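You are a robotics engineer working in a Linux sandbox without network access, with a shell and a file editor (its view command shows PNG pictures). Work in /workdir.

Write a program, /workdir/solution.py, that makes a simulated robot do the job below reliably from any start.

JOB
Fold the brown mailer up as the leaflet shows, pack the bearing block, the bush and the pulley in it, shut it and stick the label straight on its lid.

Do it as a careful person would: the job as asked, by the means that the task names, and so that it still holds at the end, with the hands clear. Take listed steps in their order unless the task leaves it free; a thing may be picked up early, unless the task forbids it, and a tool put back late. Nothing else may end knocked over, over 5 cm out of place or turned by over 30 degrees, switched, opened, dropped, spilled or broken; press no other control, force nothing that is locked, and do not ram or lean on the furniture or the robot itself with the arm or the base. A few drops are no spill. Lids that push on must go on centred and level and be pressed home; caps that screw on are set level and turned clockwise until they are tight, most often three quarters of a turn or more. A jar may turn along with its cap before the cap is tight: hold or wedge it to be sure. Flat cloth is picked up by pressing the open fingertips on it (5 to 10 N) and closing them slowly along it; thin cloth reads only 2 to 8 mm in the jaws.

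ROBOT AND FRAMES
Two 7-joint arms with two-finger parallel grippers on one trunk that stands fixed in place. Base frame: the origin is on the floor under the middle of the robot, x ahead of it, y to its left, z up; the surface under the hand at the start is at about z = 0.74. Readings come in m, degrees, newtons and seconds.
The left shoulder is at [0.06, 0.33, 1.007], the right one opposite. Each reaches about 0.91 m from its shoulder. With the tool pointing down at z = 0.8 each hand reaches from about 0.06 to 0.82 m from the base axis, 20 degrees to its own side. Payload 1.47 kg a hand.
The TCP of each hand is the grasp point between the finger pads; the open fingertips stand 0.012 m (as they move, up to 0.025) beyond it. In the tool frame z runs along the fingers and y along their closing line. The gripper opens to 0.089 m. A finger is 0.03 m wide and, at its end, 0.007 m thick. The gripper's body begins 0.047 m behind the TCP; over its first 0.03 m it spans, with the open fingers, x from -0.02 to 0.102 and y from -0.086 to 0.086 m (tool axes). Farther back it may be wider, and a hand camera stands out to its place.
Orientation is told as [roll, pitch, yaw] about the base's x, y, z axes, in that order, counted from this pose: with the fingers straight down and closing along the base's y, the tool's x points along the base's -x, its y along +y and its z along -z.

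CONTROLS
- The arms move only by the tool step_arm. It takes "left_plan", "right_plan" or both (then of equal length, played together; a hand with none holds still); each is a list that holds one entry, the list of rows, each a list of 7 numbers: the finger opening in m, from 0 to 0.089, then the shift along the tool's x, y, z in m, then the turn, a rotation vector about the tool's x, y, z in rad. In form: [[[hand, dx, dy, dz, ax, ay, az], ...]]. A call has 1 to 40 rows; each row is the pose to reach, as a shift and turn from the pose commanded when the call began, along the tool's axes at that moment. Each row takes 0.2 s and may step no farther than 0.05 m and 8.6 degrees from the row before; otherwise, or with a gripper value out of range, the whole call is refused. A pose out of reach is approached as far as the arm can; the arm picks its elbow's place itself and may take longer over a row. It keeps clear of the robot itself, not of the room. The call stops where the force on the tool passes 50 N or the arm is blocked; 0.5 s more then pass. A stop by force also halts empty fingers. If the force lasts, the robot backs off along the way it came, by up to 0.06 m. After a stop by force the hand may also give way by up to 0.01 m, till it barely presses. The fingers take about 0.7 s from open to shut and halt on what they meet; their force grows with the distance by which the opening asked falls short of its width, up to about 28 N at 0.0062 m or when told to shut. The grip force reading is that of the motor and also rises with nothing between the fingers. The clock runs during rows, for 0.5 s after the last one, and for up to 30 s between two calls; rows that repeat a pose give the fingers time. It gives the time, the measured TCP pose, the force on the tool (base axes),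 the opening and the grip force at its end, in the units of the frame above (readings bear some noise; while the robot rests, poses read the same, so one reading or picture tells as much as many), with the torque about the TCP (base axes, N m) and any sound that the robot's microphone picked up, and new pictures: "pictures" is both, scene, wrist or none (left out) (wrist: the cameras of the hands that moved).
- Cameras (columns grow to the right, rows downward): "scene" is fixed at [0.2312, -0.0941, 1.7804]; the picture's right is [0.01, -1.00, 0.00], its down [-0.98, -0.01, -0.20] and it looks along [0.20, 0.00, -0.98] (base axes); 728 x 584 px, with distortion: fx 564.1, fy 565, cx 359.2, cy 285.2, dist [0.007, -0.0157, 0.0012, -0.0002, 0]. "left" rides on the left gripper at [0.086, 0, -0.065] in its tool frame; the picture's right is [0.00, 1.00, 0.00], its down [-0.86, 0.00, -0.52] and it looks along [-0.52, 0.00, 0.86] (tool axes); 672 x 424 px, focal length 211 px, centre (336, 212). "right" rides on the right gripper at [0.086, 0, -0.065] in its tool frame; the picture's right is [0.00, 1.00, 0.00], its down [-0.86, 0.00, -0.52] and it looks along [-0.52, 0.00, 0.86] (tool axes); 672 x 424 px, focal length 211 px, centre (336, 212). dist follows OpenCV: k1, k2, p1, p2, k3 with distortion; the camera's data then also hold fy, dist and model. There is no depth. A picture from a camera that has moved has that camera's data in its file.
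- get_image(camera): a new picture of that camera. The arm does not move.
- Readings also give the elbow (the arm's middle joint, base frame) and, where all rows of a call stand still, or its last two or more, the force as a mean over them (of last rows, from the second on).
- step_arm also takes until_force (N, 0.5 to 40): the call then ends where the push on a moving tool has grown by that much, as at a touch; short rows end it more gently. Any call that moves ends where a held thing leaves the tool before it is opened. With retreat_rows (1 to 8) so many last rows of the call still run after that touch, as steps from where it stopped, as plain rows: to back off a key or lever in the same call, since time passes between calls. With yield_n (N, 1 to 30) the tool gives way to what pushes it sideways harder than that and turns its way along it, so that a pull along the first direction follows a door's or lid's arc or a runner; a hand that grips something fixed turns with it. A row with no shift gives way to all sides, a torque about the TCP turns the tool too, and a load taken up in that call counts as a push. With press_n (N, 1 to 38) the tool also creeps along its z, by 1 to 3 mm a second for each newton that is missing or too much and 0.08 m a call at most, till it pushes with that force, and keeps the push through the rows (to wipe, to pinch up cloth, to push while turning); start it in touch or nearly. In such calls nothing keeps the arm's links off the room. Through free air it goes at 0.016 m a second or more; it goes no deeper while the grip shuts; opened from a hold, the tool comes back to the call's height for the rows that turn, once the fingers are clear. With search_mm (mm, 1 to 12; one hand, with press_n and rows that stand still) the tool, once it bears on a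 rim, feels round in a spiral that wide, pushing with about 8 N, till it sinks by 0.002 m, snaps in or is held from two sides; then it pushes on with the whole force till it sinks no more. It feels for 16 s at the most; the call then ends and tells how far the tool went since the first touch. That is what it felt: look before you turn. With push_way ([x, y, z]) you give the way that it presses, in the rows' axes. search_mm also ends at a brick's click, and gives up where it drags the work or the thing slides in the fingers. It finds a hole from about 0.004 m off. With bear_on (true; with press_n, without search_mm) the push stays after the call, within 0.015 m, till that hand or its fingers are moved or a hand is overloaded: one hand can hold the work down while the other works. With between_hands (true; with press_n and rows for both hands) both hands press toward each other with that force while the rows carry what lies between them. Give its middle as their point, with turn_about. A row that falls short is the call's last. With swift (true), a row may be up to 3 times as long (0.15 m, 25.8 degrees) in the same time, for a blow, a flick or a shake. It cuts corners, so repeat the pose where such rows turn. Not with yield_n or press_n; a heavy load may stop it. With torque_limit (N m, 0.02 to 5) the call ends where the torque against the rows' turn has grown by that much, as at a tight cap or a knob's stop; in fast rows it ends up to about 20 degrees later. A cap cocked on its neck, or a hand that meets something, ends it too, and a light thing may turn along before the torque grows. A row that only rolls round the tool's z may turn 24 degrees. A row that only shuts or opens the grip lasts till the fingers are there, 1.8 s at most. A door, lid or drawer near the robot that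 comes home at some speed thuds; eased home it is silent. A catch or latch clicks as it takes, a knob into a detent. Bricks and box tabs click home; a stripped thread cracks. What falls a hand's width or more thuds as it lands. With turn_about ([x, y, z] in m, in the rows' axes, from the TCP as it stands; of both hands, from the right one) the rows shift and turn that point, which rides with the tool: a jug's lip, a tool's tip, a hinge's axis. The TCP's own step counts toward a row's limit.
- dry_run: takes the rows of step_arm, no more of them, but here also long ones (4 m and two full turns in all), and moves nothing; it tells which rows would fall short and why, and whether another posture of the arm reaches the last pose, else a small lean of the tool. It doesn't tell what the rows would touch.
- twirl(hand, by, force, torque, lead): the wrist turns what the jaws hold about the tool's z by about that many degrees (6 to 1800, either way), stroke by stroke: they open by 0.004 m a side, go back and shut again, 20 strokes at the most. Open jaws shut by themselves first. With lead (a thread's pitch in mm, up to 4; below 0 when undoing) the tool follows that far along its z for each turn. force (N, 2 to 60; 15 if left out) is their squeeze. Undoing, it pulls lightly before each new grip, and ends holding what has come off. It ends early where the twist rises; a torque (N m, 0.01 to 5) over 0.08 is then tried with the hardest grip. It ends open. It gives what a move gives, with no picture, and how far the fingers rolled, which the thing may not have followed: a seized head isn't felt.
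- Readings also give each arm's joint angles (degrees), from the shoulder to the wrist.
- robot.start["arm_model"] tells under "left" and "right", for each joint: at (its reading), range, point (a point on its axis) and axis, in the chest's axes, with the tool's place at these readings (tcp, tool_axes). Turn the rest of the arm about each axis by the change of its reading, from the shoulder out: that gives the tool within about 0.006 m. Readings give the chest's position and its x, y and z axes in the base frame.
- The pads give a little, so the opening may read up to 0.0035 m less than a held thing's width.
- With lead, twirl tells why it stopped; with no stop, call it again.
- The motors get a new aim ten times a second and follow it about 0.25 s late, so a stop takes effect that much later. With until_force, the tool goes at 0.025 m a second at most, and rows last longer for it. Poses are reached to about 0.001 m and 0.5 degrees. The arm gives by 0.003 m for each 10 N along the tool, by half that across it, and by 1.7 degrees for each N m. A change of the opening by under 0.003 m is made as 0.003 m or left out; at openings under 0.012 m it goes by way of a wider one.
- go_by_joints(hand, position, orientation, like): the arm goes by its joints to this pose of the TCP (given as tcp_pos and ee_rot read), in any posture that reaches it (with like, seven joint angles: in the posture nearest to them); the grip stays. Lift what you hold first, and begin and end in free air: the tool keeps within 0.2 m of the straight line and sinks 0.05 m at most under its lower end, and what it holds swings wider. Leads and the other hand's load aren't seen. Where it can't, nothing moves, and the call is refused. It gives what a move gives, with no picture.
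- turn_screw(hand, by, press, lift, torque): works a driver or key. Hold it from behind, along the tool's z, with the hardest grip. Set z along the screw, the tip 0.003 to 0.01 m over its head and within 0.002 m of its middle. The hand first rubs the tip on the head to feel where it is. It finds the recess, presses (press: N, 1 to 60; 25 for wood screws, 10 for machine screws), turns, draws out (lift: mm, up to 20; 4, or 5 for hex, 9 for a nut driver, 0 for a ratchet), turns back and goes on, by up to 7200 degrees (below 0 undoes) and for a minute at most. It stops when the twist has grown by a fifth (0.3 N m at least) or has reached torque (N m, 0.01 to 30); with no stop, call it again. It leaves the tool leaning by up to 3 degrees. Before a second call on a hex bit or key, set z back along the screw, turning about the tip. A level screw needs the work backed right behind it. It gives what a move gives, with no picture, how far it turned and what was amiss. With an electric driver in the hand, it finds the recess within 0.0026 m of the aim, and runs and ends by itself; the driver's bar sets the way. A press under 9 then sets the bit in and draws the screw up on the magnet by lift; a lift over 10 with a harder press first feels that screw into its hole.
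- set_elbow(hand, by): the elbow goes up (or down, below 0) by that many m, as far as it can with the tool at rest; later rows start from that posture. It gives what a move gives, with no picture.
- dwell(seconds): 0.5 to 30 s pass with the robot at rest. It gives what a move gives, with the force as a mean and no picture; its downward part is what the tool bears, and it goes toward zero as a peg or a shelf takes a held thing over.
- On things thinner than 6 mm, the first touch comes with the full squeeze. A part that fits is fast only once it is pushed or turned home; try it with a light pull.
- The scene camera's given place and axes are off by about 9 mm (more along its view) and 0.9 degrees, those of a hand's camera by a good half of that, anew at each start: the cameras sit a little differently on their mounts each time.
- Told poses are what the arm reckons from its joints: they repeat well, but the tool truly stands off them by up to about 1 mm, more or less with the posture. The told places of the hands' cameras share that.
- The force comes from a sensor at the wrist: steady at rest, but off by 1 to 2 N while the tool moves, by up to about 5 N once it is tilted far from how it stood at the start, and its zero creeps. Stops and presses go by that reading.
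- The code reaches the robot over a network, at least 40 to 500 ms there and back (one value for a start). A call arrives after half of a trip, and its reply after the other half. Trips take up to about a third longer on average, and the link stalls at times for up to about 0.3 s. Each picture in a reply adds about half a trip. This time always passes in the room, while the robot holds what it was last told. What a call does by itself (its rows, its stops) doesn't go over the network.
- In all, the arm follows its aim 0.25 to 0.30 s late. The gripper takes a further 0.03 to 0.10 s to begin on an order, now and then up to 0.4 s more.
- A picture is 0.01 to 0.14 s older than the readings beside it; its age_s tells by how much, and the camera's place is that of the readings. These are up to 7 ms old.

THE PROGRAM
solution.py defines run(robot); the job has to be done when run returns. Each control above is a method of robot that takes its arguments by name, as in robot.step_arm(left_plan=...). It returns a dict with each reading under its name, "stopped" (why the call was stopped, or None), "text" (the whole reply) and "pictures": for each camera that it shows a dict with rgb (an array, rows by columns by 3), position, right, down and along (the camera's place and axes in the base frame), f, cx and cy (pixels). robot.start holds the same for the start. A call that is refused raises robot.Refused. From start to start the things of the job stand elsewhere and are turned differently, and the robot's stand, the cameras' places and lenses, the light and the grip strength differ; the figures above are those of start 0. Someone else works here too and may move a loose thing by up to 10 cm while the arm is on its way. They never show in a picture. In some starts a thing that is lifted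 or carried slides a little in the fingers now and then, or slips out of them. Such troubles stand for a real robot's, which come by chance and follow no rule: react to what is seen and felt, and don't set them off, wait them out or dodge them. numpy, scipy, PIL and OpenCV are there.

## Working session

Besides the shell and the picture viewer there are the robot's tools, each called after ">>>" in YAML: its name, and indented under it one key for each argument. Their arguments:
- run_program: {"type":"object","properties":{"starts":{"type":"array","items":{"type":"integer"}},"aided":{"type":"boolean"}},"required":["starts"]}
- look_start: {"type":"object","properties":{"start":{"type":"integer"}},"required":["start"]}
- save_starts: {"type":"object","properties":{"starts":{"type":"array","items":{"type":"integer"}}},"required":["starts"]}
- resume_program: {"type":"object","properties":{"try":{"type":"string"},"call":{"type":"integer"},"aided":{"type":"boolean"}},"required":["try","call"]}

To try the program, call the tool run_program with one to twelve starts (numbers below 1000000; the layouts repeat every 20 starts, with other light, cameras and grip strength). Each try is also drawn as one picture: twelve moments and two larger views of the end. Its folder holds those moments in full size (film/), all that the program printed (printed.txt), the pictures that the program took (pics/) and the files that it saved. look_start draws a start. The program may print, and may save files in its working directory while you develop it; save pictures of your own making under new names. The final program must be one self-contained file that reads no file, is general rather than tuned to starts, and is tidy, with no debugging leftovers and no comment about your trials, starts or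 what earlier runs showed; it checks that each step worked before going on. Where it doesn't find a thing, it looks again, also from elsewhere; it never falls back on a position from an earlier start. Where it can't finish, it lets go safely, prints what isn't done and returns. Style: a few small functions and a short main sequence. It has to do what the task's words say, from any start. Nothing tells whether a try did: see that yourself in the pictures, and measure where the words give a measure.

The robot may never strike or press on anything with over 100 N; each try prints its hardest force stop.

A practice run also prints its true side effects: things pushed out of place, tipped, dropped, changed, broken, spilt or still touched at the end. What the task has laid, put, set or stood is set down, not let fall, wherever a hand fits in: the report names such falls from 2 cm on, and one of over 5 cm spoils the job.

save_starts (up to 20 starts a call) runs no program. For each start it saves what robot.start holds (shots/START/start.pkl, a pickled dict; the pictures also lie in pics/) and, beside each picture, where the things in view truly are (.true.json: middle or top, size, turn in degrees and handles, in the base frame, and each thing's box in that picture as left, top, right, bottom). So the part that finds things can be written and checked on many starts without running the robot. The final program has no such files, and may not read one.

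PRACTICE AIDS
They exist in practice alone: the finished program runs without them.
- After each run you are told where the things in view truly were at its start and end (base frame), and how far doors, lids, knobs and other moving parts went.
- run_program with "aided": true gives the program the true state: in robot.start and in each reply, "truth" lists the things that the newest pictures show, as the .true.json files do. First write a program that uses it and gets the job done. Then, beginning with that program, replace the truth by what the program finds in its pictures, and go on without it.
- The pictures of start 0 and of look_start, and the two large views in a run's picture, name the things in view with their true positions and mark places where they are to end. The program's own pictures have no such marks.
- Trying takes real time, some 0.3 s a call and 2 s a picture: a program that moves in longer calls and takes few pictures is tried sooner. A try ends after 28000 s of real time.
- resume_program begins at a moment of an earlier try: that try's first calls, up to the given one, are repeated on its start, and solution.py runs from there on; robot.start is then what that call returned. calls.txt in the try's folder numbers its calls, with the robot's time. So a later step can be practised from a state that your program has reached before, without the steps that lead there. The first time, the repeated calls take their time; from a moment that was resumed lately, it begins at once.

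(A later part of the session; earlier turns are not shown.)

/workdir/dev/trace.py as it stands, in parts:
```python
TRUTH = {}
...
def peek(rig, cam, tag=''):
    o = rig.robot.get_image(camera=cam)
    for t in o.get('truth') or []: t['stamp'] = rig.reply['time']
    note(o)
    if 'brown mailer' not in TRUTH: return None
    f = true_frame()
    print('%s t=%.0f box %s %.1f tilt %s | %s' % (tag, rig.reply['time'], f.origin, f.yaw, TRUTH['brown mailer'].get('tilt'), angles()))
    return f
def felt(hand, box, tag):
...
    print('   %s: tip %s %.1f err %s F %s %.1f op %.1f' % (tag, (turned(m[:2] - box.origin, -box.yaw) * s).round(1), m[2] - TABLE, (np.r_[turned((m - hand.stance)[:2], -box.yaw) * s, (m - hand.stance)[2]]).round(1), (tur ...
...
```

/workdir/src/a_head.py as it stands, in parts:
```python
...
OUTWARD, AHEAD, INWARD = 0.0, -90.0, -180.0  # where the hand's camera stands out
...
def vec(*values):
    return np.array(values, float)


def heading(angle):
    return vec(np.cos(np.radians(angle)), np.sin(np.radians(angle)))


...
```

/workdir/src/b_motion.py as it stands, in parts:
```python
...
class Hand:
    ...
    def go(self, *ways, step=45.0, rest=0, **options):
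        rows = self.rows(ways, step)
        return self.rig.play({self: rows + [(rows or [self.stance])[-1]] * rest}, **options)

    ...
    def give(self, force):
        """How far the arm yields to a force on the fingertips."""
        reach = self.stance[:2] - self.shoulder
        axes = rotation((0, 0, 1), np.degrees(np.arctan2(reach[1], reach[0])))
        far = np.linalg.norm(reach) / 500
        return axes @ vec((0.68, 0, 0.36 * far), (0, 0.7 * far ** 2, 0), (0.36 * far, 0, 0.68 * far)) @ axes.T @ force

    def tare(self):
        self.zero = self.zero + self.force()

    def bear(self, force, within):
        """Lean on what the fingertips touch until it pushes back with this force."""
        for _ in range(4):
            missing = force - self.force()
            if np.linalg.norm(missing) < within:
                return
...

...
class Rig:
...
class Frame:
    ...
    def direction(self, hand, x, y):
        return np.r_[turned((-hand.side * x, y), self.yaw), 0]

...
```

>>> run_program:
  starts: [16]
  aided: true

```text
start 16: the program ran to its end; ended at 134 s after 75 calls; force stops 0; side effects: ship box is still touched; picture: runs/039_start16/film.png
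truly, at the start (base frame, m): brown mailer middle [0.513, 0.027, 0.741], turned 136.0 degrees; bearing block middle [0.321, 0.324, 0.748], turned 22.0 degrees; brown mailer inside top [0.51, 0.024, 0.743], turned 136.0 degrees; bush middle [0.435, 0.433, 0.748], turned 132.0 degrees; pulley middle [0.582, 0.345, 0.748], turned -136.0 degrees; label middle [0.416, -0.36, 0.815], turned -90.0 degrees; brown mailer left back ear middle [0.54, -0.116, 0.741], turned to 0.0 degrees (shut 90.0, open 0.0); brown mailer back wall middle [0.454, -0.035, 0.741], turned to -0.0 degrees (shut 90.0, open 0.0); brown mailer left lid wing middle [0.475, -0.171, 0.741], turned to 0.0 degrees (shut 90.0, open 0.0); brown mailer lid middle [0.396, -0.095, 0.741], turned to -0.0 degrees (shut 90.0, open 0.0); brown mailer left outer wall middle [0.607, -0.063, 0.741], turned to -0.0 degrees (shut 90.0, open 0.0); brown mailer left wall top middle [0.632, -0.087, 0.741], turned to 0.0 degrees (shut 90.0, open 0.0); brown mailer left inner wall middle [0.657, -0.111, 0.741], turned to 0.0 degrees (shut 90.0, open 0.0); brown mailer tuck flap middle [0.34, -0.153, 0.741], turned to -0.0 degrees (shut 90.0, open 0.0); brown mailer left front ear middle [0.657, 0.006, 0.741], turned to -0.0 degrees (shut 90.0, open 0.0); brown mailer right inner wall middle [0.369, 0.165, 0.741], turned to 0.0 degrees (shut 90.0, open 0.0)
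truly, at the end (base frame, m): brown mailer middle [0.478, 0.041, 0.741], turned 103.0 degrees; brown mailer inside top [0.474, 0.04, 0.743], turned 103.0 degrees; label middle [0.416, -0.36, 0.815], turned -90.0 degrees; brown mailer right outer wall middle [0.448, 0.167, 0.742], turned to 0.1 degrees (shut 90.0, open 0.0); brown mailer front wall middle [0.542, 0.056, 0.771], turned to 68.7 degrees (shut 90.0, open 0.0); brown mailer back wall middle [0.411, 0.025, 0.769], turned to 62.1 degrees (shut 90.0, open 0.0); brown mailer right front ear middle [0.514, 0.171, 0.769], turned to -1.3 degrees (shut 90.0, open 0.0); brown mailer right back ear middle [0.384, 0.141, 0.768], turned to -1.0 degrees (shut 90.0, open 0.0); brown mailer right wall top middle [0.44, 0.201, 0.742], turned to -0.5 degrees (shut 90.0, open 0.0); brown mailer left lid wing middle [0.401, -0.091, 0.845], turned to 1.1 degrees (shut 90.0, open 0.0); brown mailer lid middle [0.375, 0.017, 0.845], turned to 3.2 degrees (shut 90.0, open 0.0); brown mailer right lid wing middle [0.35, 0.124, 0.845], turned to 0.1 degrees (shut 90.0, open 0.0); brown mailer right inner wall middle [0.432, 0.235, 0.742], turned to 0.4 degrees (shut 90.0, open 0.0); brown mailer left back ear middle [0.455, -0.068, 0.779], turned to 75.4 degrees (shut 90.0, open 0.0); brown mailer left front ear middle [0.543, -0.047, 0.778], turned to 76.6 degrees (shut 90.0, open 0.0); brown mailer left inner wall middle [0.524, -0.153, 0.742], turned to -0.8 degrees (shut 90.0, open 0.0)
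truly, parts that move: brown mailer left back ear turns from 90 (shut) to 0 (open) degrees: 0 at the start, -3.5 to 142.8 on the way, 75.4 at the end; brown mailer back wall turns from 90 (shut) to 0 (open) degrees: -0 at the start, -0.1 to 68.5 on the way, 62.1 at the end; brown mailer left lid wing turns from 90 (shut) to 0 (open) degrees: 0 at the start, 0 to 9.2 on the way, 1.1 at the end; brown mailer lid turns from 90 (shut) to 0 (open) degrees: -0 at the start, -0.1 to 3.7 on the way, 3.2 at the end; brown mailer left outer wall turns from 90 (shut) to 0 (open) degrees: -0 at the start, -0 to 2.4 on the way, 0.1 at the end; brown mailer left wall top turns from 90 (shut) to 0 (open) degrees: 0 at the start, -1 to 0 on the way, -1 at the end; brown mailer left inner wall turns from 90 (shut) to 0 (open) degrees: 0 at the start, -0.8 to 0 on the way, -0.8 at the end; brown mailer tuck flap turns from 90 (shut) to 0 (open) degrees: -0 at the start, -0 to -0 on the way, -0 at the end
  7.6] F [ 0.3 -3.9] 9.1 op 0.0
top t=33 box [445.  32.] 104.9 tilt 69 | bw=68 fw=9 low=2
  >> t=38 stopped in row 4 (left hand): the held thing left the tool; the commanded pose is now the measured one
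   hold: tip [-8.1 32.3] 3.7 err [-10.2  -0.6  20.1] F [-1.3  8.4] 33.0 op 11.9
held t=45 box [479.  41.] 105.0 tilt 0 | bw=25 fw=1
   bite: tip [  32.3 -121.7] -0.1 err [ 1.9 -9.8  8.2] F [ -0.5 -14.8] 2.7 op 0.0
   pried: tip [ 33.9 -82.7] 56.7 err [-0.2 -9.4 14.8] F [ 0.  -9.4] 13.1 op 0.0
top t=55 box [478.  40.] 103.9 tilt 0 | bw=25 fw=66
   swept: tip [ 72.  -23.9] 37.8 err [ 0.  -1.4  4.4] F [ 0.9 -1.8] 4.8 op 0.0
bent t=62 box [478.  40.] 103.9 tilt 0 | bw=25 fw=135 lfe=-1 rfe=-1
front done t=65 box [479.  40.] 103.9 tilt 0 | bw=25 fw=71 lfe=-1 rfe=-1
  >> t=70 stopped in row 5 (left hand): the held thing left the tool; the commanded pose is now the measured one
   hold: tip [185.5   0.5] 3.6 err [-3.  -5.5 11.9] F [-1.9  2.1] 23.0 op 41.9
   swept: tip [111.6 -62.1] 77.0 err [ 1.6 -0.   0.1] F [0.3 2.1] 2.1 op 0.0
bent t=83 box [480.  41.] 103.9 tilt 0 | bw=25 fw=71 lbe=-4 lfe=-1 llw=9 rbe=-4 rfe=-1
back done t=88 box [480.  41.] 103.9 tilt 0 | bw=68 fw=71 lbe=-1 lfe=-1 llw=1 lid=4 rbe=-1 rfe=-1
  >> t=90 stopped in row 5 (left hand): the held thing left the tool; the commanded pose is now the measured one
   hold: tip [50.9 -0.2] 0.0 err [-6.3 -9.3 19.1] F [ 1.9 -1.5] 29.8 op 24.1
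held t=102 box [479.  41.] 103.9 tilt 0 | bw=68 fw=71 lbe=-1 lfe=-1 llw=1 lid=4 rbe=-1 rfe=-1
   ear: tip [ 77.6 -34.6] 17.6 err [-0.2  1.4 -0.4] F [0.8 1.1] 0.7 op 0.0
ear bent t=108 box [479.  41.] 103.9 tilt 0 | bw=68 fw=69 lbe=-1 lfe=146 llw=1 lid=4 rbe=-1 rfe=-1
front ear t=111 box [479.  41.] 103.9 tilt 0 | bw=68 fw=69 lbe=-1 lfe=77 llw=1 lid=4 rbe=-1 rfe=-1
   ear: tip [77.1 36.5] 18.6 err [-0.7  0.5  0.6] F [1.  0.2] 1.1 op 0.0
ear bent t=116 box [478.  41.] 103.3 tilt 0 | bw=62 fw=69 lbe=143 lfe=77 llw=1 lid=4 rbe=-1 rfe=-1
back ear t=118 box [478.  41.] 103.3 tilt 0 | bw=62 fw=69 lbe=76 lfe=77 llw=1 lid=4 rbe=-1 rfe=-1
held t=122 box [478.  41.] 103.3 tilt 0 | bw=62 fw=69 lbe=76 lfe=77 llw=1 lid=3 rbe=-1 rfe=-1
   bite: tip [235.    1.4] -0.1 err [ 3.5  1.  -0.4] F [5.4 0.4] 2.7 op 0.0
   pried: tip [164.4   3. ] 111.7 err [ 0.3  0.7 -0.8] F [0.4 0.5] 0.1 op 0.0
top t=132 box [478.  41.] 103.3 tilt 0 | bw=62 fw=69 lbe=75 lfe=77 llw=1 lwt=-1 lid=3 rbe=-1 rfe=-1
pried t=133 box [478.  41.] 103.3 tilt 0 | bw=62 fw=69 lbe=75 lfe=77 llw=1 lwt=-1 lid=3 rbe=-1 rfe=-1
```

```bash
cd /workdir; ls; ls src dev runs | head -100; cat src/a_head.py src/b_motion.py
```

```text
__pycache__
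dev
geo.py
mk.sh
mk2.sh
mont.py
pics
rect.py
runs
shots
solution.py
src
start0
t1.py
t2.py
tab.py
dev:
e1.py
e10.py
e2.py
e3.py
e4.py
e5.py
e5b.py
e6.py
e7.py
e8.py
e9.py
gripview.py
kin.py
lib0.py
m1.py
m2.py
trace.py

runs:
002_start9
003_start17
004_start17
005_start17
006_start17
007_start17
008_start17
009_start17
010_start17
011_start17
012_start17
013_start17
014_start17
015_start17
016_start17
017_start17
018_start17
019_start17
020_start17
021_start17
022_start17
023_start17
024_start17
025_start17
026_start17
027_start17
028_start17
029_start17
030_start17
031_start17
032_start17
033_start17
034_start17
035_start13
036_start13
037_start13
038_start13
039_start16

src:
a_head.py
b_motion.py
d_place.py
e_fold.py
"""Fold a cardboard mailer, pack three parts in it, shut it and label it.

Lengths are in mm and angles in degrees. The mailer's frame has its origin on the table under the
middle of the base panel, x along the box and y toward the lid. A stance is seven numbers: the
place of the fingertips, the turn of the hand, its lean along x and y, and the finger opening.
"""
import re

import cv2
import numpy as np
from scipy.optimize import least_squares
from scipy.spatial.transform import Rotation

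TABLE = 740.0
REACH = 695.0  # of a wrist from its shoulder
OUTWARD, AHEAD, INWARD = 0.0, -90.0, -180.0  # where the hand's camera stands out
DOWN = np.diag([-1.0, 1.0, -1.0])


class Trouble(Exception):
    """A step did not work."""


def vec(*values):
    return np.array(values, float)


def heading(angle):
    return vec(np.cos(np.radians(angle)), np.sin(np.radians(angle)))


def rotation(axis, angle):
    return cv2.Rodrigues(np.radians(angle) * np.asarray(axis, float))[0]


def turned(xy, angle):
    return np.asarray(xy, float) @ rotation((0, 0, 1), angle)[:2, :2].T


def wrap(angle, period=360.0):
    return (angle + period / 2) % period - period / 2


# ---------------------------------------------------------------- moving the arms

def tip_length(opening):
    """How far the fingertips stand beyond the TCP."""
    return np.sqrt(55.0 ** 2 - (opening / 2 - 8.9) ** 2) - 29.77


def tool_pose(stance):
    """TCP and tool axes of a stance in the base frame."""
    axes = rotation((-stance[5], stance[4], 0), 1) @ rotation((0, 0, 1), stance[3]) @ DOWN
    return stance[:3] - axes[:, 2] * tip_length(stance[6]), axes


def natural_joints(side, stance):
    """Joint angles of an unswung posture that comes near a stance."""
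    tcp, axes = tool_pose(stance)
    wrist = tcp - 250 * axes[:, 2] - vec(60, -330 * side, 0)
    bearing = np.degrees(np.arctan2(wrist[1], wrist[0]))
    return [side * bearing, 0, 0, 115, 0, 65, np.clip(side * (bearing - stance[3]) - 180, -170, 170)]


def row_count(change, step):
    """How many rows a change of stance takes."""
    lean = np.hypot(*change[4:6])
    shift = np.linalg.norm(change[:3]) + 0.45 * lean + 0.3 * abs(change[6])
    only_rolls = np.abs(np.delete(change, 3)).max() < 1e-6
    return int(max(shift / step, np.hypot(change[3], lean) / (23 if only_rolls else 8.2)) - 1e-6) + 1


class Hand:
    def __init__(self, rig, name):
        self.rig, self.name = rig, name
        self.side = 1 if name == 'right' else -1
        self.shoulder = vec(60, -330 * self.side)
        turn = -self.side * (rig.reply[name + '_joint angles'][6] + 180)
        self.stance = vec(0, 0, 0, turn, 0, 0, np.clip(self.opening(), 0, 89))
        self.zero = np.zeros(3)
        self.resync()

    def measured(self):
        reply = self.rig.reply
        axes = Rotation.from_euler('xyz', reply[self.name + '_ee_rot'], degrees=True).as_matrix() @ DOWN
        back = -axes[:, 2]
        lean = back[:2] / np.sinc(np.arccos(min(back[2], 1)) / np.pi) * 180 / np.pi
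        flat = rotation((lean[1], -lean[0], 0), 1) @ axes @ DOWN
        turn = self.stance[3] + wrap(np.degrees(np.arctan2(flat[1, 0], flat[0, 0])) - self.stance[3])
        tip = 1000 * vec(*reply[self.name + '_tcp_pos']) - back * tip_length(self.stance[6])
        return np.r_[tip, turn, lean, self.stance[6]]

    def resync(self):
        self.stance = self.measured()

    def force(self):
        reply = self.rig.reply
        return vec(*reply.get(self.name + '_mean force', reply[self.name + '_force'])) - self.zero

    def opening(self):
        return 1000 * self.rig.reply[self.name + '_opening']

    def shifted(self, x=0, y=0, z=0, opening=None):
        stance = self.stance + vec(x, y, z, 0, 0, 0, 0)
        stance[6] = stance[6] if opening is None else opening
        return stance

    def rows(self, ways, step=45.0):
        """Rows along stances; a way is a stance, or a stance with the longest step toward it."""
        rows, last = [], self.stance
        for way in ways:
            goal, longest = way if isinstance(way, tuple) else (way, step)
            rows += list(np.linspace(last, goal, row_count(goal - last, longest) + 1)[1:])
            last = goal
        return rows

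    def go(self, *ways, step=45.0, rest=0, **options):
        rows = self.rows(ways, step)
        return self.rig.play({self: rows + [(rows or [self.stance])[-1]] * rest}, **options)

    def jump(self, stance):
        """Go by the joints, which also brings the arm back to an unswung posture."""
        tcp, axes = tool_pose(np.r_[stance[:6], self.stance[6]])
        self.rig.reply = self.rig.robot.go_by_joints(
            hand=self.name, position=(tcp / 1000).tolist(),
            orientation=Rotation.from_matrix(axes @ DOWN).as_euler('xyz', degrees=True).tolist(),
            like=[float(q) for q in natural_joints(self.side, stance)])
        self.stance = np.r_[stance[:6], self.stance[6]]

    def give(self, force):
        """How far the arm yields to a force on the fingertips."""
        reach = self.stance[:2] - self.shoulder
        axes = rotation((0, 0, 1), np.degrees(np.arctan2(reach[1], reach[0])))
        far = np.linalg.norm(reach) / 500
        return axes @ vec((0.68, 0, 0.36 * far), (0, 0.7 * far ** 2, 0), (0.36 * far, 0, 0.68 * far)) @ axes.T @ force

    def tare(self):
        self.zero = self.zero + self.force()

    def bear(self, force, within):
        """Lean on what the fingertips touch until it pushes back with this force."""
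        for _ in range(4):
            missing = force - self.force()
            if np.linalg.norm(missing) < within:
                return
            self.go(self.shifted(*-self.give(missing)), step=4, rest=2)

    def ease(self, height):
        """Take the load off and rise."""
        touch = np.r_[self.measured()[:3], self.stance[3:]]
        self.go((touch, 10), touch + vec(0, 0, height, 0, 0, 0, 0))


class Rig:
    def __init__(self, robot):
        self.robot, self.reply = robot, robot.start
        self.hands = self.left, self.right = Hand(self, 'left'), Hand(self, 'right')

    def other(self, hand):
        return self.left if hand is self.right else self.right

    def together(self, ways, **options):
        """Move both hands in step; a way is their stances with the longest step toward them."""
        plans = {hand: [hand.stance] for hand in self.hands}
        for stances, step in ways:
            count = max(row_count(stances[hand] - plans[hand][-1], step) for hand in self.hands)
            for hand, rows in plans.items():
                rows += list(np.linspace(rows[-1], stances[hand], count + 1)[1:])
        return self.play({hand: rows[1:] for hand, rows in plans.items()}, **options)

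    def play(self, plans, **options):
        """Play rows for one hand or both. Tells whether the call ended at a touch."""
        length = max(len(rows) for rows in plans.values())
        plans = {hand: rows + (rows or [hand.stance])[-1:] * (length - len(rows)) for hand, rows in plans.items()}
        done = 0
        while done < length:
            call = {}
            for hand, rows in plans.items():
                tcp, axes = tool_pose(hand.stance)
                call[hand.name + '_plan'] = [[
                    [row[6] / 1000, *(axes.T @ (pose[0] - tcp) / 1000), *Rotation.from_matrix(axes.T @ pose[1]).as_rotvec()]
                    for row, pose in ((row, tool_pose(row)) for row in rows[done:done + 40])]]
            call = {key: np.array(plan).tolist() for key, plan in call.items()}
            self.reply = self.robot.step_arm(**call, **options)
            stopped = self.reply['stopped'] or ''
            short = 'out of reach' in self.reply['text']
            found = re.search(r'row (\d+)', self.reply['text']) if stopped or short else None
            done = done + int(found.group(1)) if found else min(done + 40, length)
            for hand, rows in plans.items():
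                hand.stance = rows[done - 1].copy()
                if stopped or short:
                    hand.resync()
            trace(self, plans, options)
            if short:
                raise Trouble('a pose is out of reach')
            if 'held thing left' in stopped:
                done -= 1
            elif stopped and 'until_force' in options and 'limit' not in stopped:
                return True
            elif stopped:
                raise Trouble('the arm was stopped: ' + stopped)
        return False


class Frame:
    """A place and a turn on the table. For a hand, x counts toward that hand's own side."""

    def __init__(self, x, y, yaw):
        self.origin, self.yaw = vec(x, y), yaw

    def point(self, x, y, z=0.0):
        return np.r_[self.origin + turned((x, y), self.yaw), TABLE + z]

    def direction(self, hand, x, y):
        return np.r_[turned((-hand.side * x, y), self.yaw), 0]

    def stance(self, hand, x, y, z, turn, lean=(0, 0), opening=0):
        """The stance whose lowest fingertip corner is at height z; far out, the hand leans to get there."""
        stance = np.r_[self.point(-hand.side * x, y, z), wrap(self.yaw - 90) - hand.side * (270 + turn),
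                       self.direction(hand, *lean)[:2], opening]
        reach = stance[:2] + 4.3 * stance[4:6] - hand.shoulder
        stance[4:6] -= reach * max(0.0, 1 - REACH / np.linalg.norm(reach)) / 4.3
        stance[2] += np.abs(tool_pose(stance)[1][2, :2]) @ (15, 7 + opening / 2)
        return stance
```

```bash
cd /workdir; cat src/d_place.py src/e_fold.py dev/trace.py dev/m1.py mk2.sh
```

```text
# ---------------------------------------------------------------- bringing the blank into place

HUB = (0.0, 37.0)  # middle of the smallest circle round the blank


def course(box, goal, pivot):
    """Small steps that take the blank to the pivot, turn it there and take it on to the goal."""
    turn = wrap(goal.yaw - box.yaw)
    marks = [np.r_[box.point(*HUB)[:2], 0]] + [np.r_[pivot, 0], np.r_[pivot, turn]] * int(abs(turn) > 6)
    marks.append(np.r_[goal.point(*HUB)[:2], turn])
    steps = [marks[0]]
    for start, end in zip(marks, marks[1:]):
        steps += list(np.linspace(start, end, int(np.linalg.norm((end - start) * (1, 1, 3)) / 18) + 2)[1:])
    return [Frame(*(step[:2] - turned(HUB, box.yaw + step[2])), box.yaw + step[2]) for step in steps]


def in_corners(rig, box, flip, slant, gap=0.0, z=0.0):
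    """Stances with a closed hand in each of two opposite corners between an ear and a side flap."""
    frame = Frame(*box.origin, box.yaw + flip)
    return {hand: frame.stance(hand, 152.5 + gap, hand.side * slant * (71 + gap), z, AHEAD) for hand in rig.hands}


def shove(rig, box, goal, pivot):
    """Slide the blank as far along its course as one grip of both hands allows."""
    steps = course(box, goal, pivot)

    def scope(grip):
        for count, step in enumerate(steps):
            left, right = in_corners(rig, step, *grip).values()
            if left[1] - right[1] < 115 or max(np.hypot(*left[4:6]), np.hypot(*right[4:6])) > 28:
                return count, 0
        return len(steps), left[1] - right[1]

    grip = max(((flip, slant) for flip in (0, 180) for slant in (-1, 1)), key=scope)
    steps = steps[:scope(grip)[0]]
    ways = [(in_corners(rig, box, *grip, gap, z), step) for gap, z, step in ((12, 90, 45), (12, 10, 45), (12, 0, 6), (0, 0, 6))]
    ways += [(in_corners(rig, step, *grip), 45) for step in steps + steps[-1:]]
    ways += [(in_corners(rig, steps[-1], *grip, gap, z), 45) for gap, z in ((6, 3), (6, 60))]
    rig.together([way for way in ways[:1]])
    rig.together(ways[1:])


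# ---------------------------------------------------------------- folding

def hold(hand, box, x, y, turn, lean, opening, force, brace=(0, 0)):
    """Press the card down at a place, braced against the other hand's push."""
    hand.go(*[box.stance(hand, x, y, z, turn, lean, opening) for z in (100, 14)], rest=2)
    hand.tare()
    hand.go(box.stance(hand, x, y, 2.5, turn, lean, opening), step=6)
    hand.bear(box.direction(hand, *brace) + vec(0, 0, force), 4)
    felt(hand, box, 'hold')


def pry(hand, box, edge, hinge, force, angle, turn, lean=(0, 0)):
    """Lift a flap off the table by the friction of the closed fingertips on its edge."""
    edge, hinge = vec(*edge, 0), vec(*hinge, 0)
    length = np.linalg.norm(edge - hinge)
    outward = (edge - hinge) / length

    def stance(lift, out=0.0, up=0.0):
        return box.stance(hand, *(hinge + (length * heading(lift)[0] + 7 + out) * outward
                                  + vec(0, 0, length * heading(lift)[1] + up)), turn, lean)

    def push(lift):
        return force * (heading(lift)[0] * box.direction(hand, *outward[:2]) + vec(0, 0, heading(lift)[1]))

    hand.go(stance(0, 7, 80), stance(0, 7, 10), rest=2)
    hand.tare()
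    hand.go((stance(0, 7, -0.7), 6), (stance(0, 0, -0.7), 2.5))
    hand.bear(push(0) + vec(0, 0, 2), 0.12 * force + 0.5)
    felt(hand, box, 'bite')
    offset = hand.stance[:3] - stance(0)[:3] + hand.give(push(0))
    hand.go(*[stance(lift) + np.r_[offset - hand.give(push(lift)), 0, 0, 0, 0]
              for lift in np.linspace(0, angle, int(angle / 11) + 2)[1:]], step=49)
    felt(hand, box, 'pried'); peek(hand.rig, hand.name, 'top')
    hand.go(stance(angle, 4, 4), stance(angle, 18, 10))


def swing(length, angle):
    """Fingertip place (outward from the hinge, height) that holds a wall at an angle."""
    cos, sin = heading(angle)
    if angle <= 90:
        return length * cos + 1.5 * sin + 13, max(2.0, length * sin - np.interp(angle, (45, 80), (30, 15)))
    proud = 1.5 + max(0.0, 6 * sin + 9 * cos)
    return (length - 15) * cos + proud * sin + 7, 1.5 + (length - 15) * sin - proud * cos


def sweep(hand, box, way, x, length, start, end, lean, dwell=2):
    """Swing the front (way -1) or back wall (way 1) up and over, and let it come back."""
    def stance(angle, out=0.0, up=0.0):
        reach, z = swing(length, angle)
        return box.stance(hand, x, way * (54 + reach + out), z + up, OUTWARD, lean)

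    back = 0.6 * (end - 15) - 5
    hand.go(stance(start, 15, 70), stance(start, 15, 12), (stance(start, 8), 10),
            *[(stance(a), 30) for a in np.linspace(start, end, int((end - start) / 10) + 2)], rest=dwell)
    felt(hand, box, 'swept'); peek(hand.rig, hand.name, 'bent')
    hand.go(*[stance(a) for a in np.linspace(end, back, int((end - back) / 12) + 2)[1:]], stance(back, 15), stance(back, 15, 40), step=35)


def fold_ear(hand, box, way, end=145):
    """Swing the ear of the front (way -1) or back wall (way 1) in, on the hand's own side."""
    def stance(angle, out=0.0, up=0.0):
        cos, sin = heading(angle)
        y = 62 - 36 * sin + 8 * np.clip(2 * cos, -1, 1) + out
        return box.stance(hand, 95 + 36 * cos + 14, way * y, 9 + up + 3 * sin, OUTWARD, (30, 0))

    aside = stance(0, 28) + np.r_[box.direction(hand, 15, 0), 0, 0, 0, 0]
    hand.go(aside + vec(0, 0, 75, 0, 0, 0, 0), aside + vec(0, 0, 10, 0, 0, 0, 0), stance(0, 28),
            *[stance(a) for a in np.linspace(0, end, 8)], step=25, rest=2)
    felt(hand, box, 'ear'); peek(hand.rig, hand.name, 'ear bent')
    hand.go(stance(110), stance(80), stance(80) + np.r_[box.direction(hand, 70, 0), 0, 0, 0, 0] + vec(0, 0, 50, 0, 0, 0, 0), step=30)
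TRUTH = {}
VERBOSE = [0]
def note(o):
    for t in o.get('truth') or []: TRUTH[t['name']] = t
def trace(rig, plans, options):
    o = rig.reply; note(o)
    extra = [e for e in o['text'].split('chest axes')[1].split('\n')[1:] if e.strip() and not e.startswith(('pictures', 'truth', 'stops so far')) and 'joints allow' not in e and 'as much as was asked' not in e]
    if extra: print('  >> t=%.0f' % o['time'], ' | '.join(extra)[:220])
    for h in plans:
        q = o[h.name + '_joint angles']
        if abs(q[6]) > 171 or abs(q[2]) > 70: print('  posture t=%.0f' % o['time'], h.name, np.round(q).astype(int).tolist())
def angles():
    short = lambda n: ''.join(w[0] for w in n.split()[2:]) if len(n.split()) > 3 else n.split()[2]
    return ' '.join('%s=%.0f' % (short(n), t['now']) for n, t in sorted(TRUTH.items()) if 'now' in t and abs(t['now']) > 0.7)
def true_frame():
    m = TRUTH['brown mailer']; c = 1000 * vec(*m['centre'][:2]); y = [m['yaw']]
    for n, t in TRUTH.items():
        if n.endswith(('front wall', 'back wall', 'outer wall')) and t.get('stamp') == m.get('stamp'):
            y.append(m['yaw'] + wrap(np.degrees(np.arctan2(t['axis'][1], t['axis'][0])) - m['yaw'], 90))
    return Frame(*c, float(np.mean(y)))
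def peek(rig, cam, tag=''):
    o = rig.robot.get_image(camera=cam)
    for t in o.get('truth') or []: t['stamp'] = rig.reply['time']
    note(o)
    if 'brown mailer' not in TRUTH: return None
    f = true_frame()
    print('%s t=%.0f box %s %.1f tilt %s | %s' % (tag, rig.reply['time'], f.origin, f.yaw, TRUTH['brown mailer'].get('tilt'), angles()))
    return f
def felt(hand, box, tag):
    m = hand.measured(); F = hand.force(); s = vec(-hand.side, 1)
    print('   %s: tip %s %.1f err %s F %s %.1f op %.1f' % (tag, (turned(m[:2] - box.origin, -box.yaw) * s).round(1), m[2] - TABLE, (np.r_[turned((m - hand.stance)[:2], -box.yaw) * s, (m - hand.stance)[2]]).round(1), (turned(F[:2], -box.yaw) * s).round(1), F[2], hand.opening()))
np.set_printoptions(precision=2, suppress=True, linewidth=170)
def stand_walls(rig, box, W, H):
    hold(H, box, -15, 90, OUTWARD, (8, 6), 16, 30, (0, 3))
    W.go(box.stance(W, 120, -130, 130, OUTWARD))
    box = peek(rig, W.name, 'held')
    pry(W, box, (32, -117), (32, 54), 8, 72, OUTWARD)
    W.go(box.stance(W, 150, -100, 190, OUTWARD))
    H.ease(90)
    hold(H, box, -8, 30, OUTWARD, (8, 5), 10, 35, (0, 7))
    box = peek(rig, W.name, 'held')
    pry(W, box, (32, -117), (32, -54), 15, 68, OUTWARD)
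    sweep(W, box, -1, 72, 63, 20, 145, (12, 0))
    box = peek(rig, W.name, 'front done')
    W.go(box.stance(W, 200, -60, 130, OUTWARD), box.stance(W, 200, 200, 130, OUTWARD))
    H.ease(90)
    hold(H, box, 185, 0, OUTWARD, (8, 0), 40, 25)
    sweep(W, box, 1, 110, 158, 16, 150, (10, 0))
    W.go(box.stance(W, 240, 60, 190, OUTWARD))
    box = peek(rig, W.name, 'back done')
    H.ease(110)
    H.go(box.stance(H, 185, -20, 130, AHEAD))
    return box
def run(robot):
    rig = Rig(robot); L, R = rig.left, rig.right; note(robot.start)
    box = true_frame(); goal = Frame(480, 25, 90)
    rig.together([({h: np.r_[h.stance[:3], -h.side * 180, h.stance[4:]] for h in rig.hands}, 45)])
    shove(rig, box, goal, (443, 25))
    box = peek(rig, 'right', 'shoved')
    rig.together([({h: box.stance(h, 200, -30, 150, OUTWARD) for h in rig.hands}, 45)])
    box = stand_walls(rig, box, R, L)
    hold(L, box, 45, 0, AHEAD, (8, 0), 20, 30)
    box = peek(rig, 'left', 'held')
    R.go(box.stance(R, 200, -60, 110, OUTWARD, (30, 0)))
    fold_ear(R, box, -1, 150); peek(rig, 'right', 'front ear')
    fold_ear(R, box, 1, 150); peek(rig, 'right', 'back ear')
    R.go(box.stance(R, 240, 0, 100, AHEAD))
    box = peek(rig, 'left', 'held')
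    pry(R, box, (229.5, 0), (98.3, 0), 6, 62, AHEAD)
    peek(rig, 'right', 'pried')
#!/bin/bash
cd /workdir; cat src/*.py dev/trace.py "$@" > solution.py; python3 -m py_compile solution.py && echo ok; date +%T
```

```bash
cd /workdir; cat runs/039_start16/printed.txt | cut -c1-220; cat runs/039_start16/calls.txt | cut -c1-100 | tail -70; ls runs/039_start16/film runs/039_start16/pics | head -70
```

```text
shoved t=10 box [478.  41.] 105.0 tilt 0 | 
   hold: tip [-15.6  94.3] 3.0 err [-9.5 -2.  17. ] F [-0.8  3.1] 28.2 op 19.1
held t=23 box [478.  41.] 105.0 tilt 0 | 
   bite: tip [  32.5 -122.7] -0.3 err [ 1.2 -4.9  3.7] F [-0.3 -8.7] 2.0 op 0.0
   pried: tip [33.5 -4.2] 161.9 err [ 0.1 -3.9  7.6] F [ 0.3 -3.9] 9.1 op 0.0
top t=33 box [445.  32.] 104.9 tilt 69 | bw=68 fw=9 low=2
  >> t=38 stopped in row 4 (left hand): the held thing left the tool; the commanded pose is now the measured one
   hold: tip [-8.1 32.3] 3.7 err [-10.2  -0.6  20.1] F [-1.3  8.4] 33.0 op 11.9
held t=45 box [479.  41.] 105.0 tilt 0 | bw=25 fw=1
   bite: tip [  32.3 -121.7] -0.1 err [ 1.9 -9.8  8.2] F [ -0.5 -14.8] 2.7 op 0.0
   pried: tip [ 33.9 -82.7] 56.7 err [-0.2 -9.4 14.8] F [ 0.  -9.4] 13.1 op 0.0
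top t=55 box [478.  40.] 103.9 tilt 0 | bw=25 fw=66
   swept: tip [ 72.  -23.9] 37.8 err [ 0.  -1.4  4.4] F [ 0.9 -1.8] 4.8 op 0.0
bent t=62 box [478.  40.] 103.9 tilt 0 | bw=25 fw=135 lfe=-1 rfe=-1
front done t=65 box [479.  40.] 103.9 tilt 0 | bw=25 fw=71 lfe=-1 rfe=-1
  >> t=70 stopped in row 5 (left hand): the held thing left the tool; the commanded pose is now the measured one
   hold: tip [185.5   0.5] 3.6 err [-3.  -5.5 11.9] F [-1.9  2.1] 23.0 op 41.9
   swept: tip [111.6 -62.1] 77.0 err [ 1.6 -0.   0.1] F [0.3 2.1] 2.1 op 0.0
bent t=83 box [480.  41.] 103.9 tilt 0 | bw=25 fw=71 lbe=-4 lfe=-1 llw=9 rbe=-4 rfe=-1
back done t=88 box [480.  41.] 103.9 tilt 0 | bw=68 fw=71 lbe=-1 lfe=-1 llw=1 lid=4 rbe=-1 rfe=-1
  >> t=90 stopped in row 5 (left hand): the held thing left the tool; the commanded pose is now the measured one
   hold: tip [50.9 -0.2] 0.0 err [-6.3 -9.3 19.1] F [ 1.9 -1.5] 29.8 op 24.1
held t=102 box [479.  41.] 103.9 tilt 0 | bw=68 fw=71 lbe=-1 lfe=-1 llw=1 lid=4 rbe=-1 rfe=-1
   ear: tip [ 77.6 -34.6] 17.6 err [-0.2  1.4 -0.4] F [0.8 1.1] 0.7 op 0.0
ear bent t=108 box [479.  41.] 103.9 tilt 0 | bw=68 fw=69 lbe=-1 lfe=146 llw=1 lid=4 rbe=-1 rfe=-1
front ear t=111 box [479.  41.] 103.9 tilt 0 | bw=68 fw=69 lbe=-1 lfe=77 llw=1 lid=4 rbe=-1 rfe=-1
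   ear: tip [77.1 36.5] 18.6 err [-0.7  0.5  0.6] F [1.  0.2] 1.1 op 0.0
ear bent t=116 box [478.  41.] 103.3 tilt 0 | bw=62 fw=69 lbe=143 lfe=77 llw=1 lid=4 rbe=-1 rfe=-1
back ear t=118 box [478.  41.] 103.3 tilt 0 | bw=62 fw=69 lbe=76 lfe=77 llw=1 lid=4 rbe=-1 rfe=-1
held t=122 box [478.  41.] 103.3 tilt 0 | bw=62 fw=69 lbe=76 lfe=77 llw=1 lid=3 rbe=-1 rfe=-1
   bite: tip [235.    1.4] -0.1 err [ 3.5  1.  -0.4] F [5.4 0.4] 2.7 op 0.0
   pried: tip [164.4   3. ] 111.7 err [ 0.3  0.7 -0.8] F [0.4 0.5] 0.1 op 0.0
top t=132 box [478.  41.] 103.3 tilt 0 | bw=62 fw=69 lbe=75 lfe=77 llw=1 lwt=-1 lid=3 rbe=-1 rfe=-1
pried t=133 box [478.  41.] 103.3 tilt 0 | bw=62 fw=69 lbe=75 lfe=77 llw=1 lwt=-1 lid=3 rbe=-1 rfe=-1
6 16.9 s step_arm
7 18.2 s step_arm
8 20.6 s step_arm
9 22.0 s step_arm
10 23.4 s step_arm
11 23.6 s get_image
12 25.9 s step_arm
13 27.7 s step_arm
14 29.5 s step_arm
15 30.9 s step_arm
16 33.1 s step_arm
17 33.4 s get_image
18 34.7 s step_arm
19 36.3 s step_arm
20 37.8 s step_arm
21 38.9 s step_arm
22 40.9 s step_arm
23 42.0 s step_arm
24 44.6 s step_arm
25 44.8 s get_image
26 47.3 s step_arm
27 49.1 s step_arm
28 51.1 s step_arm
29 52.5 s step_arm
30 54.6 s step_arm
31 54.9 s get_image
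32 56.3 s step_arm
33 61.5 s step_arm
34 61.8 s get_image
35 64.7 s step_arm
36 64.9 s get_image
37 68.6 s step_arm
38 70.3 s step_arm
39 71.3 s step_arm
40 73.9 s step_arm
41 75.1 s step_arm
42 77.1 s step_arm
43 82.7 s step_arm
44 82.9 s get_image
45 86.6 s step_arm
46 88.1 s step_arm
47 88.3 s get_image
48 90.2 s step_arm
49 91.1 s step_arm
50 94.4 s step_arm
51 96.9 s step_arm
52 98.1 s step_arm
53 100.5 s step_arm
54 102.1 s step_arm
55 102.3 s get_image
56 104.1 s step_arm
57 108.5 s step_arm
58 108.7 s get_image
59 110.6 s step_arm
60 110.8 s get_image
61 115.8 s step_arm
62 116.0 s get_image
63 118.1 s step_arm
64 118.3 s get_image
65 121.6 s step_arm
66 121.8 s get_image
67 123.7 s step_arm
68 125.5 s step_arm
69 127.0 s step_arm
70 128.3 s step_arm
71 129.7 s step_arm
72 131.8 s step_arm
73 132.0 s get_image
74 133.3 s step_arm
75 133.5 s get_image
runs/039_start16/film:
00_0s.png
01_17s.png
02_28s.png
03_39s.png
04_51s.png
05_61s.png
06_69s.png
07_83s.png
08_94s.png
09_108s.png
10_124s.png
11_134s.png

runs/039_start16/pics:
000_left.json
000_left.png
000_right.json
000_right.png
000_scene.json
000_scene.png
005_right.json
005_right.png
014_right.json
014_right.png
022_right.json
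022_right.png
032_right.json
032_right.png
039_right.json
039_right.png
044_right.json
044_right.png
046_right.json
046_right.png
057_right.json
057_right.png
061_right.json
061_right.png
071_left.json
071_left.png
075_right.json
075_right.png
077_right.json
077_right.png
080_right.json
080_right.png
082_right.json
082_right.png
084_left.json
084_left.png
093_right.json
093_right.png
095_right.json
095_right.png
```

View /workdir/pics/leaf5.png

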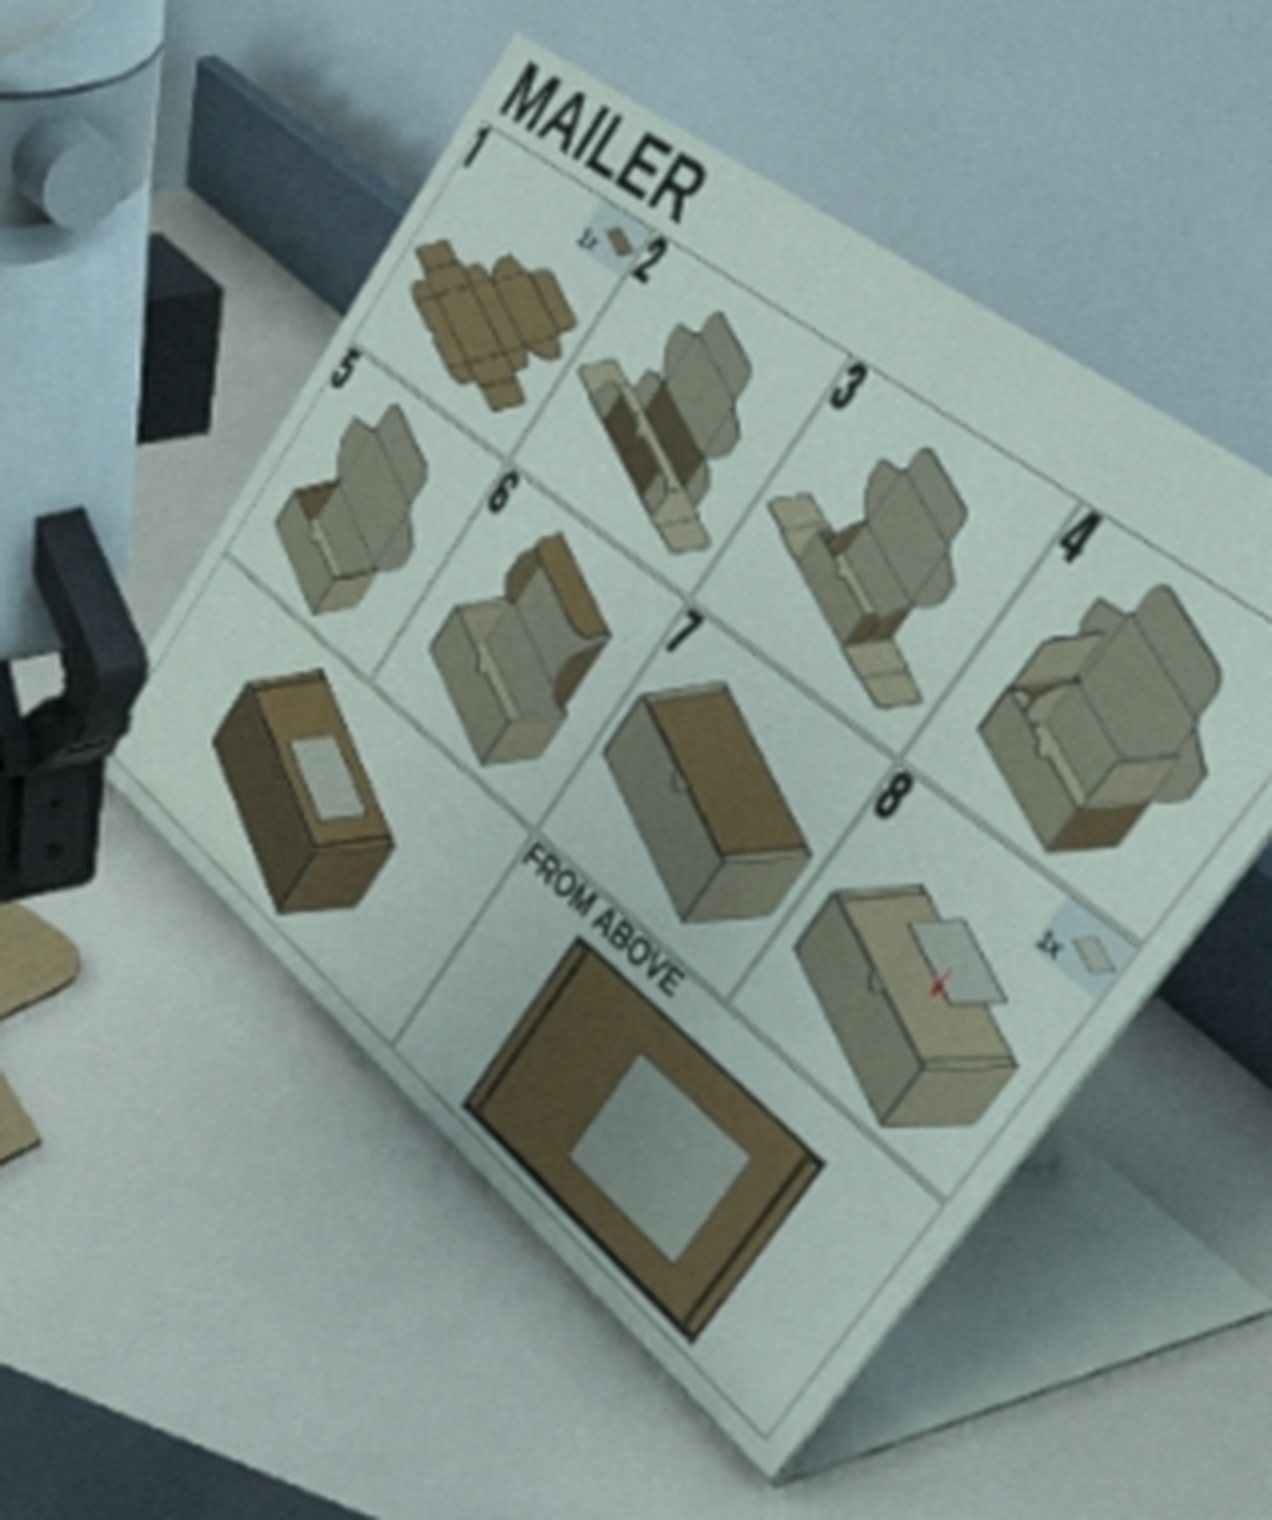

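```bash
cd /workdir; cat > dev/m3.py <<'EOF'
def run(robot):
    rig = Rig(robot); L, R = rig.left, rig.right
    box = peek(rig, 'right', 'start')
    hand = R; edge, hinge = vec(229.5, 0, 0), vec(98.3, 0, 0); length = 131.2; outward = vec(1, 0, 0)
    def stance(lift, out=0.0, up=0.0):
        return box.stance(hand, *(hinge + (length * heading(lift)[0] + 7 + out) * outward + vec(0, 0, length * heading(lift)[1] + up)), AHEAD)
    for force in (6, 9):
        def push(lift):
            return force * (heading(lift)[0] * box.direction(hand, *outward[:2]) + vec(0, 0, heading(lift)[1]))
        hand.go(stance(0, 7, 80), stance(0, 7, 10), rest=2)
        hand.tare()
        hand.go((stance(0, 7, -0.7), 6), (stance(0, 0, -0.7), 2.5))
        hand.bear(push(0) + vec(0, 0, 2), 0.12 * force + 0.5)
        felt(hand, box, 'bite')
        offset = hand.stance[:3] - stance(0)[:3] + hand.give(push(0))
        for lift in (1.5, 3, 6, 12, 24, 36):
            hand.go(stance(lift) + np.r_[offset - hand.give(push(lift)), 0, 0, 0, 0], step=8, rest=2)
            felt(hand, box, 'lift %g' % lift)
            if lift in (6, 36): peek(rig, 'right', 'l')
        hand.go(stance(36, 4, 4), stance(36, 30, 10), stance(0, 20, 80))
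        peek(rig, 'right', 'let go')
        if TRUTH['brown mailer left outer wall']['now'] > 4: break
EOF
./mk2.sh dev/m3.py
```

```text
ok
08:43:59
```

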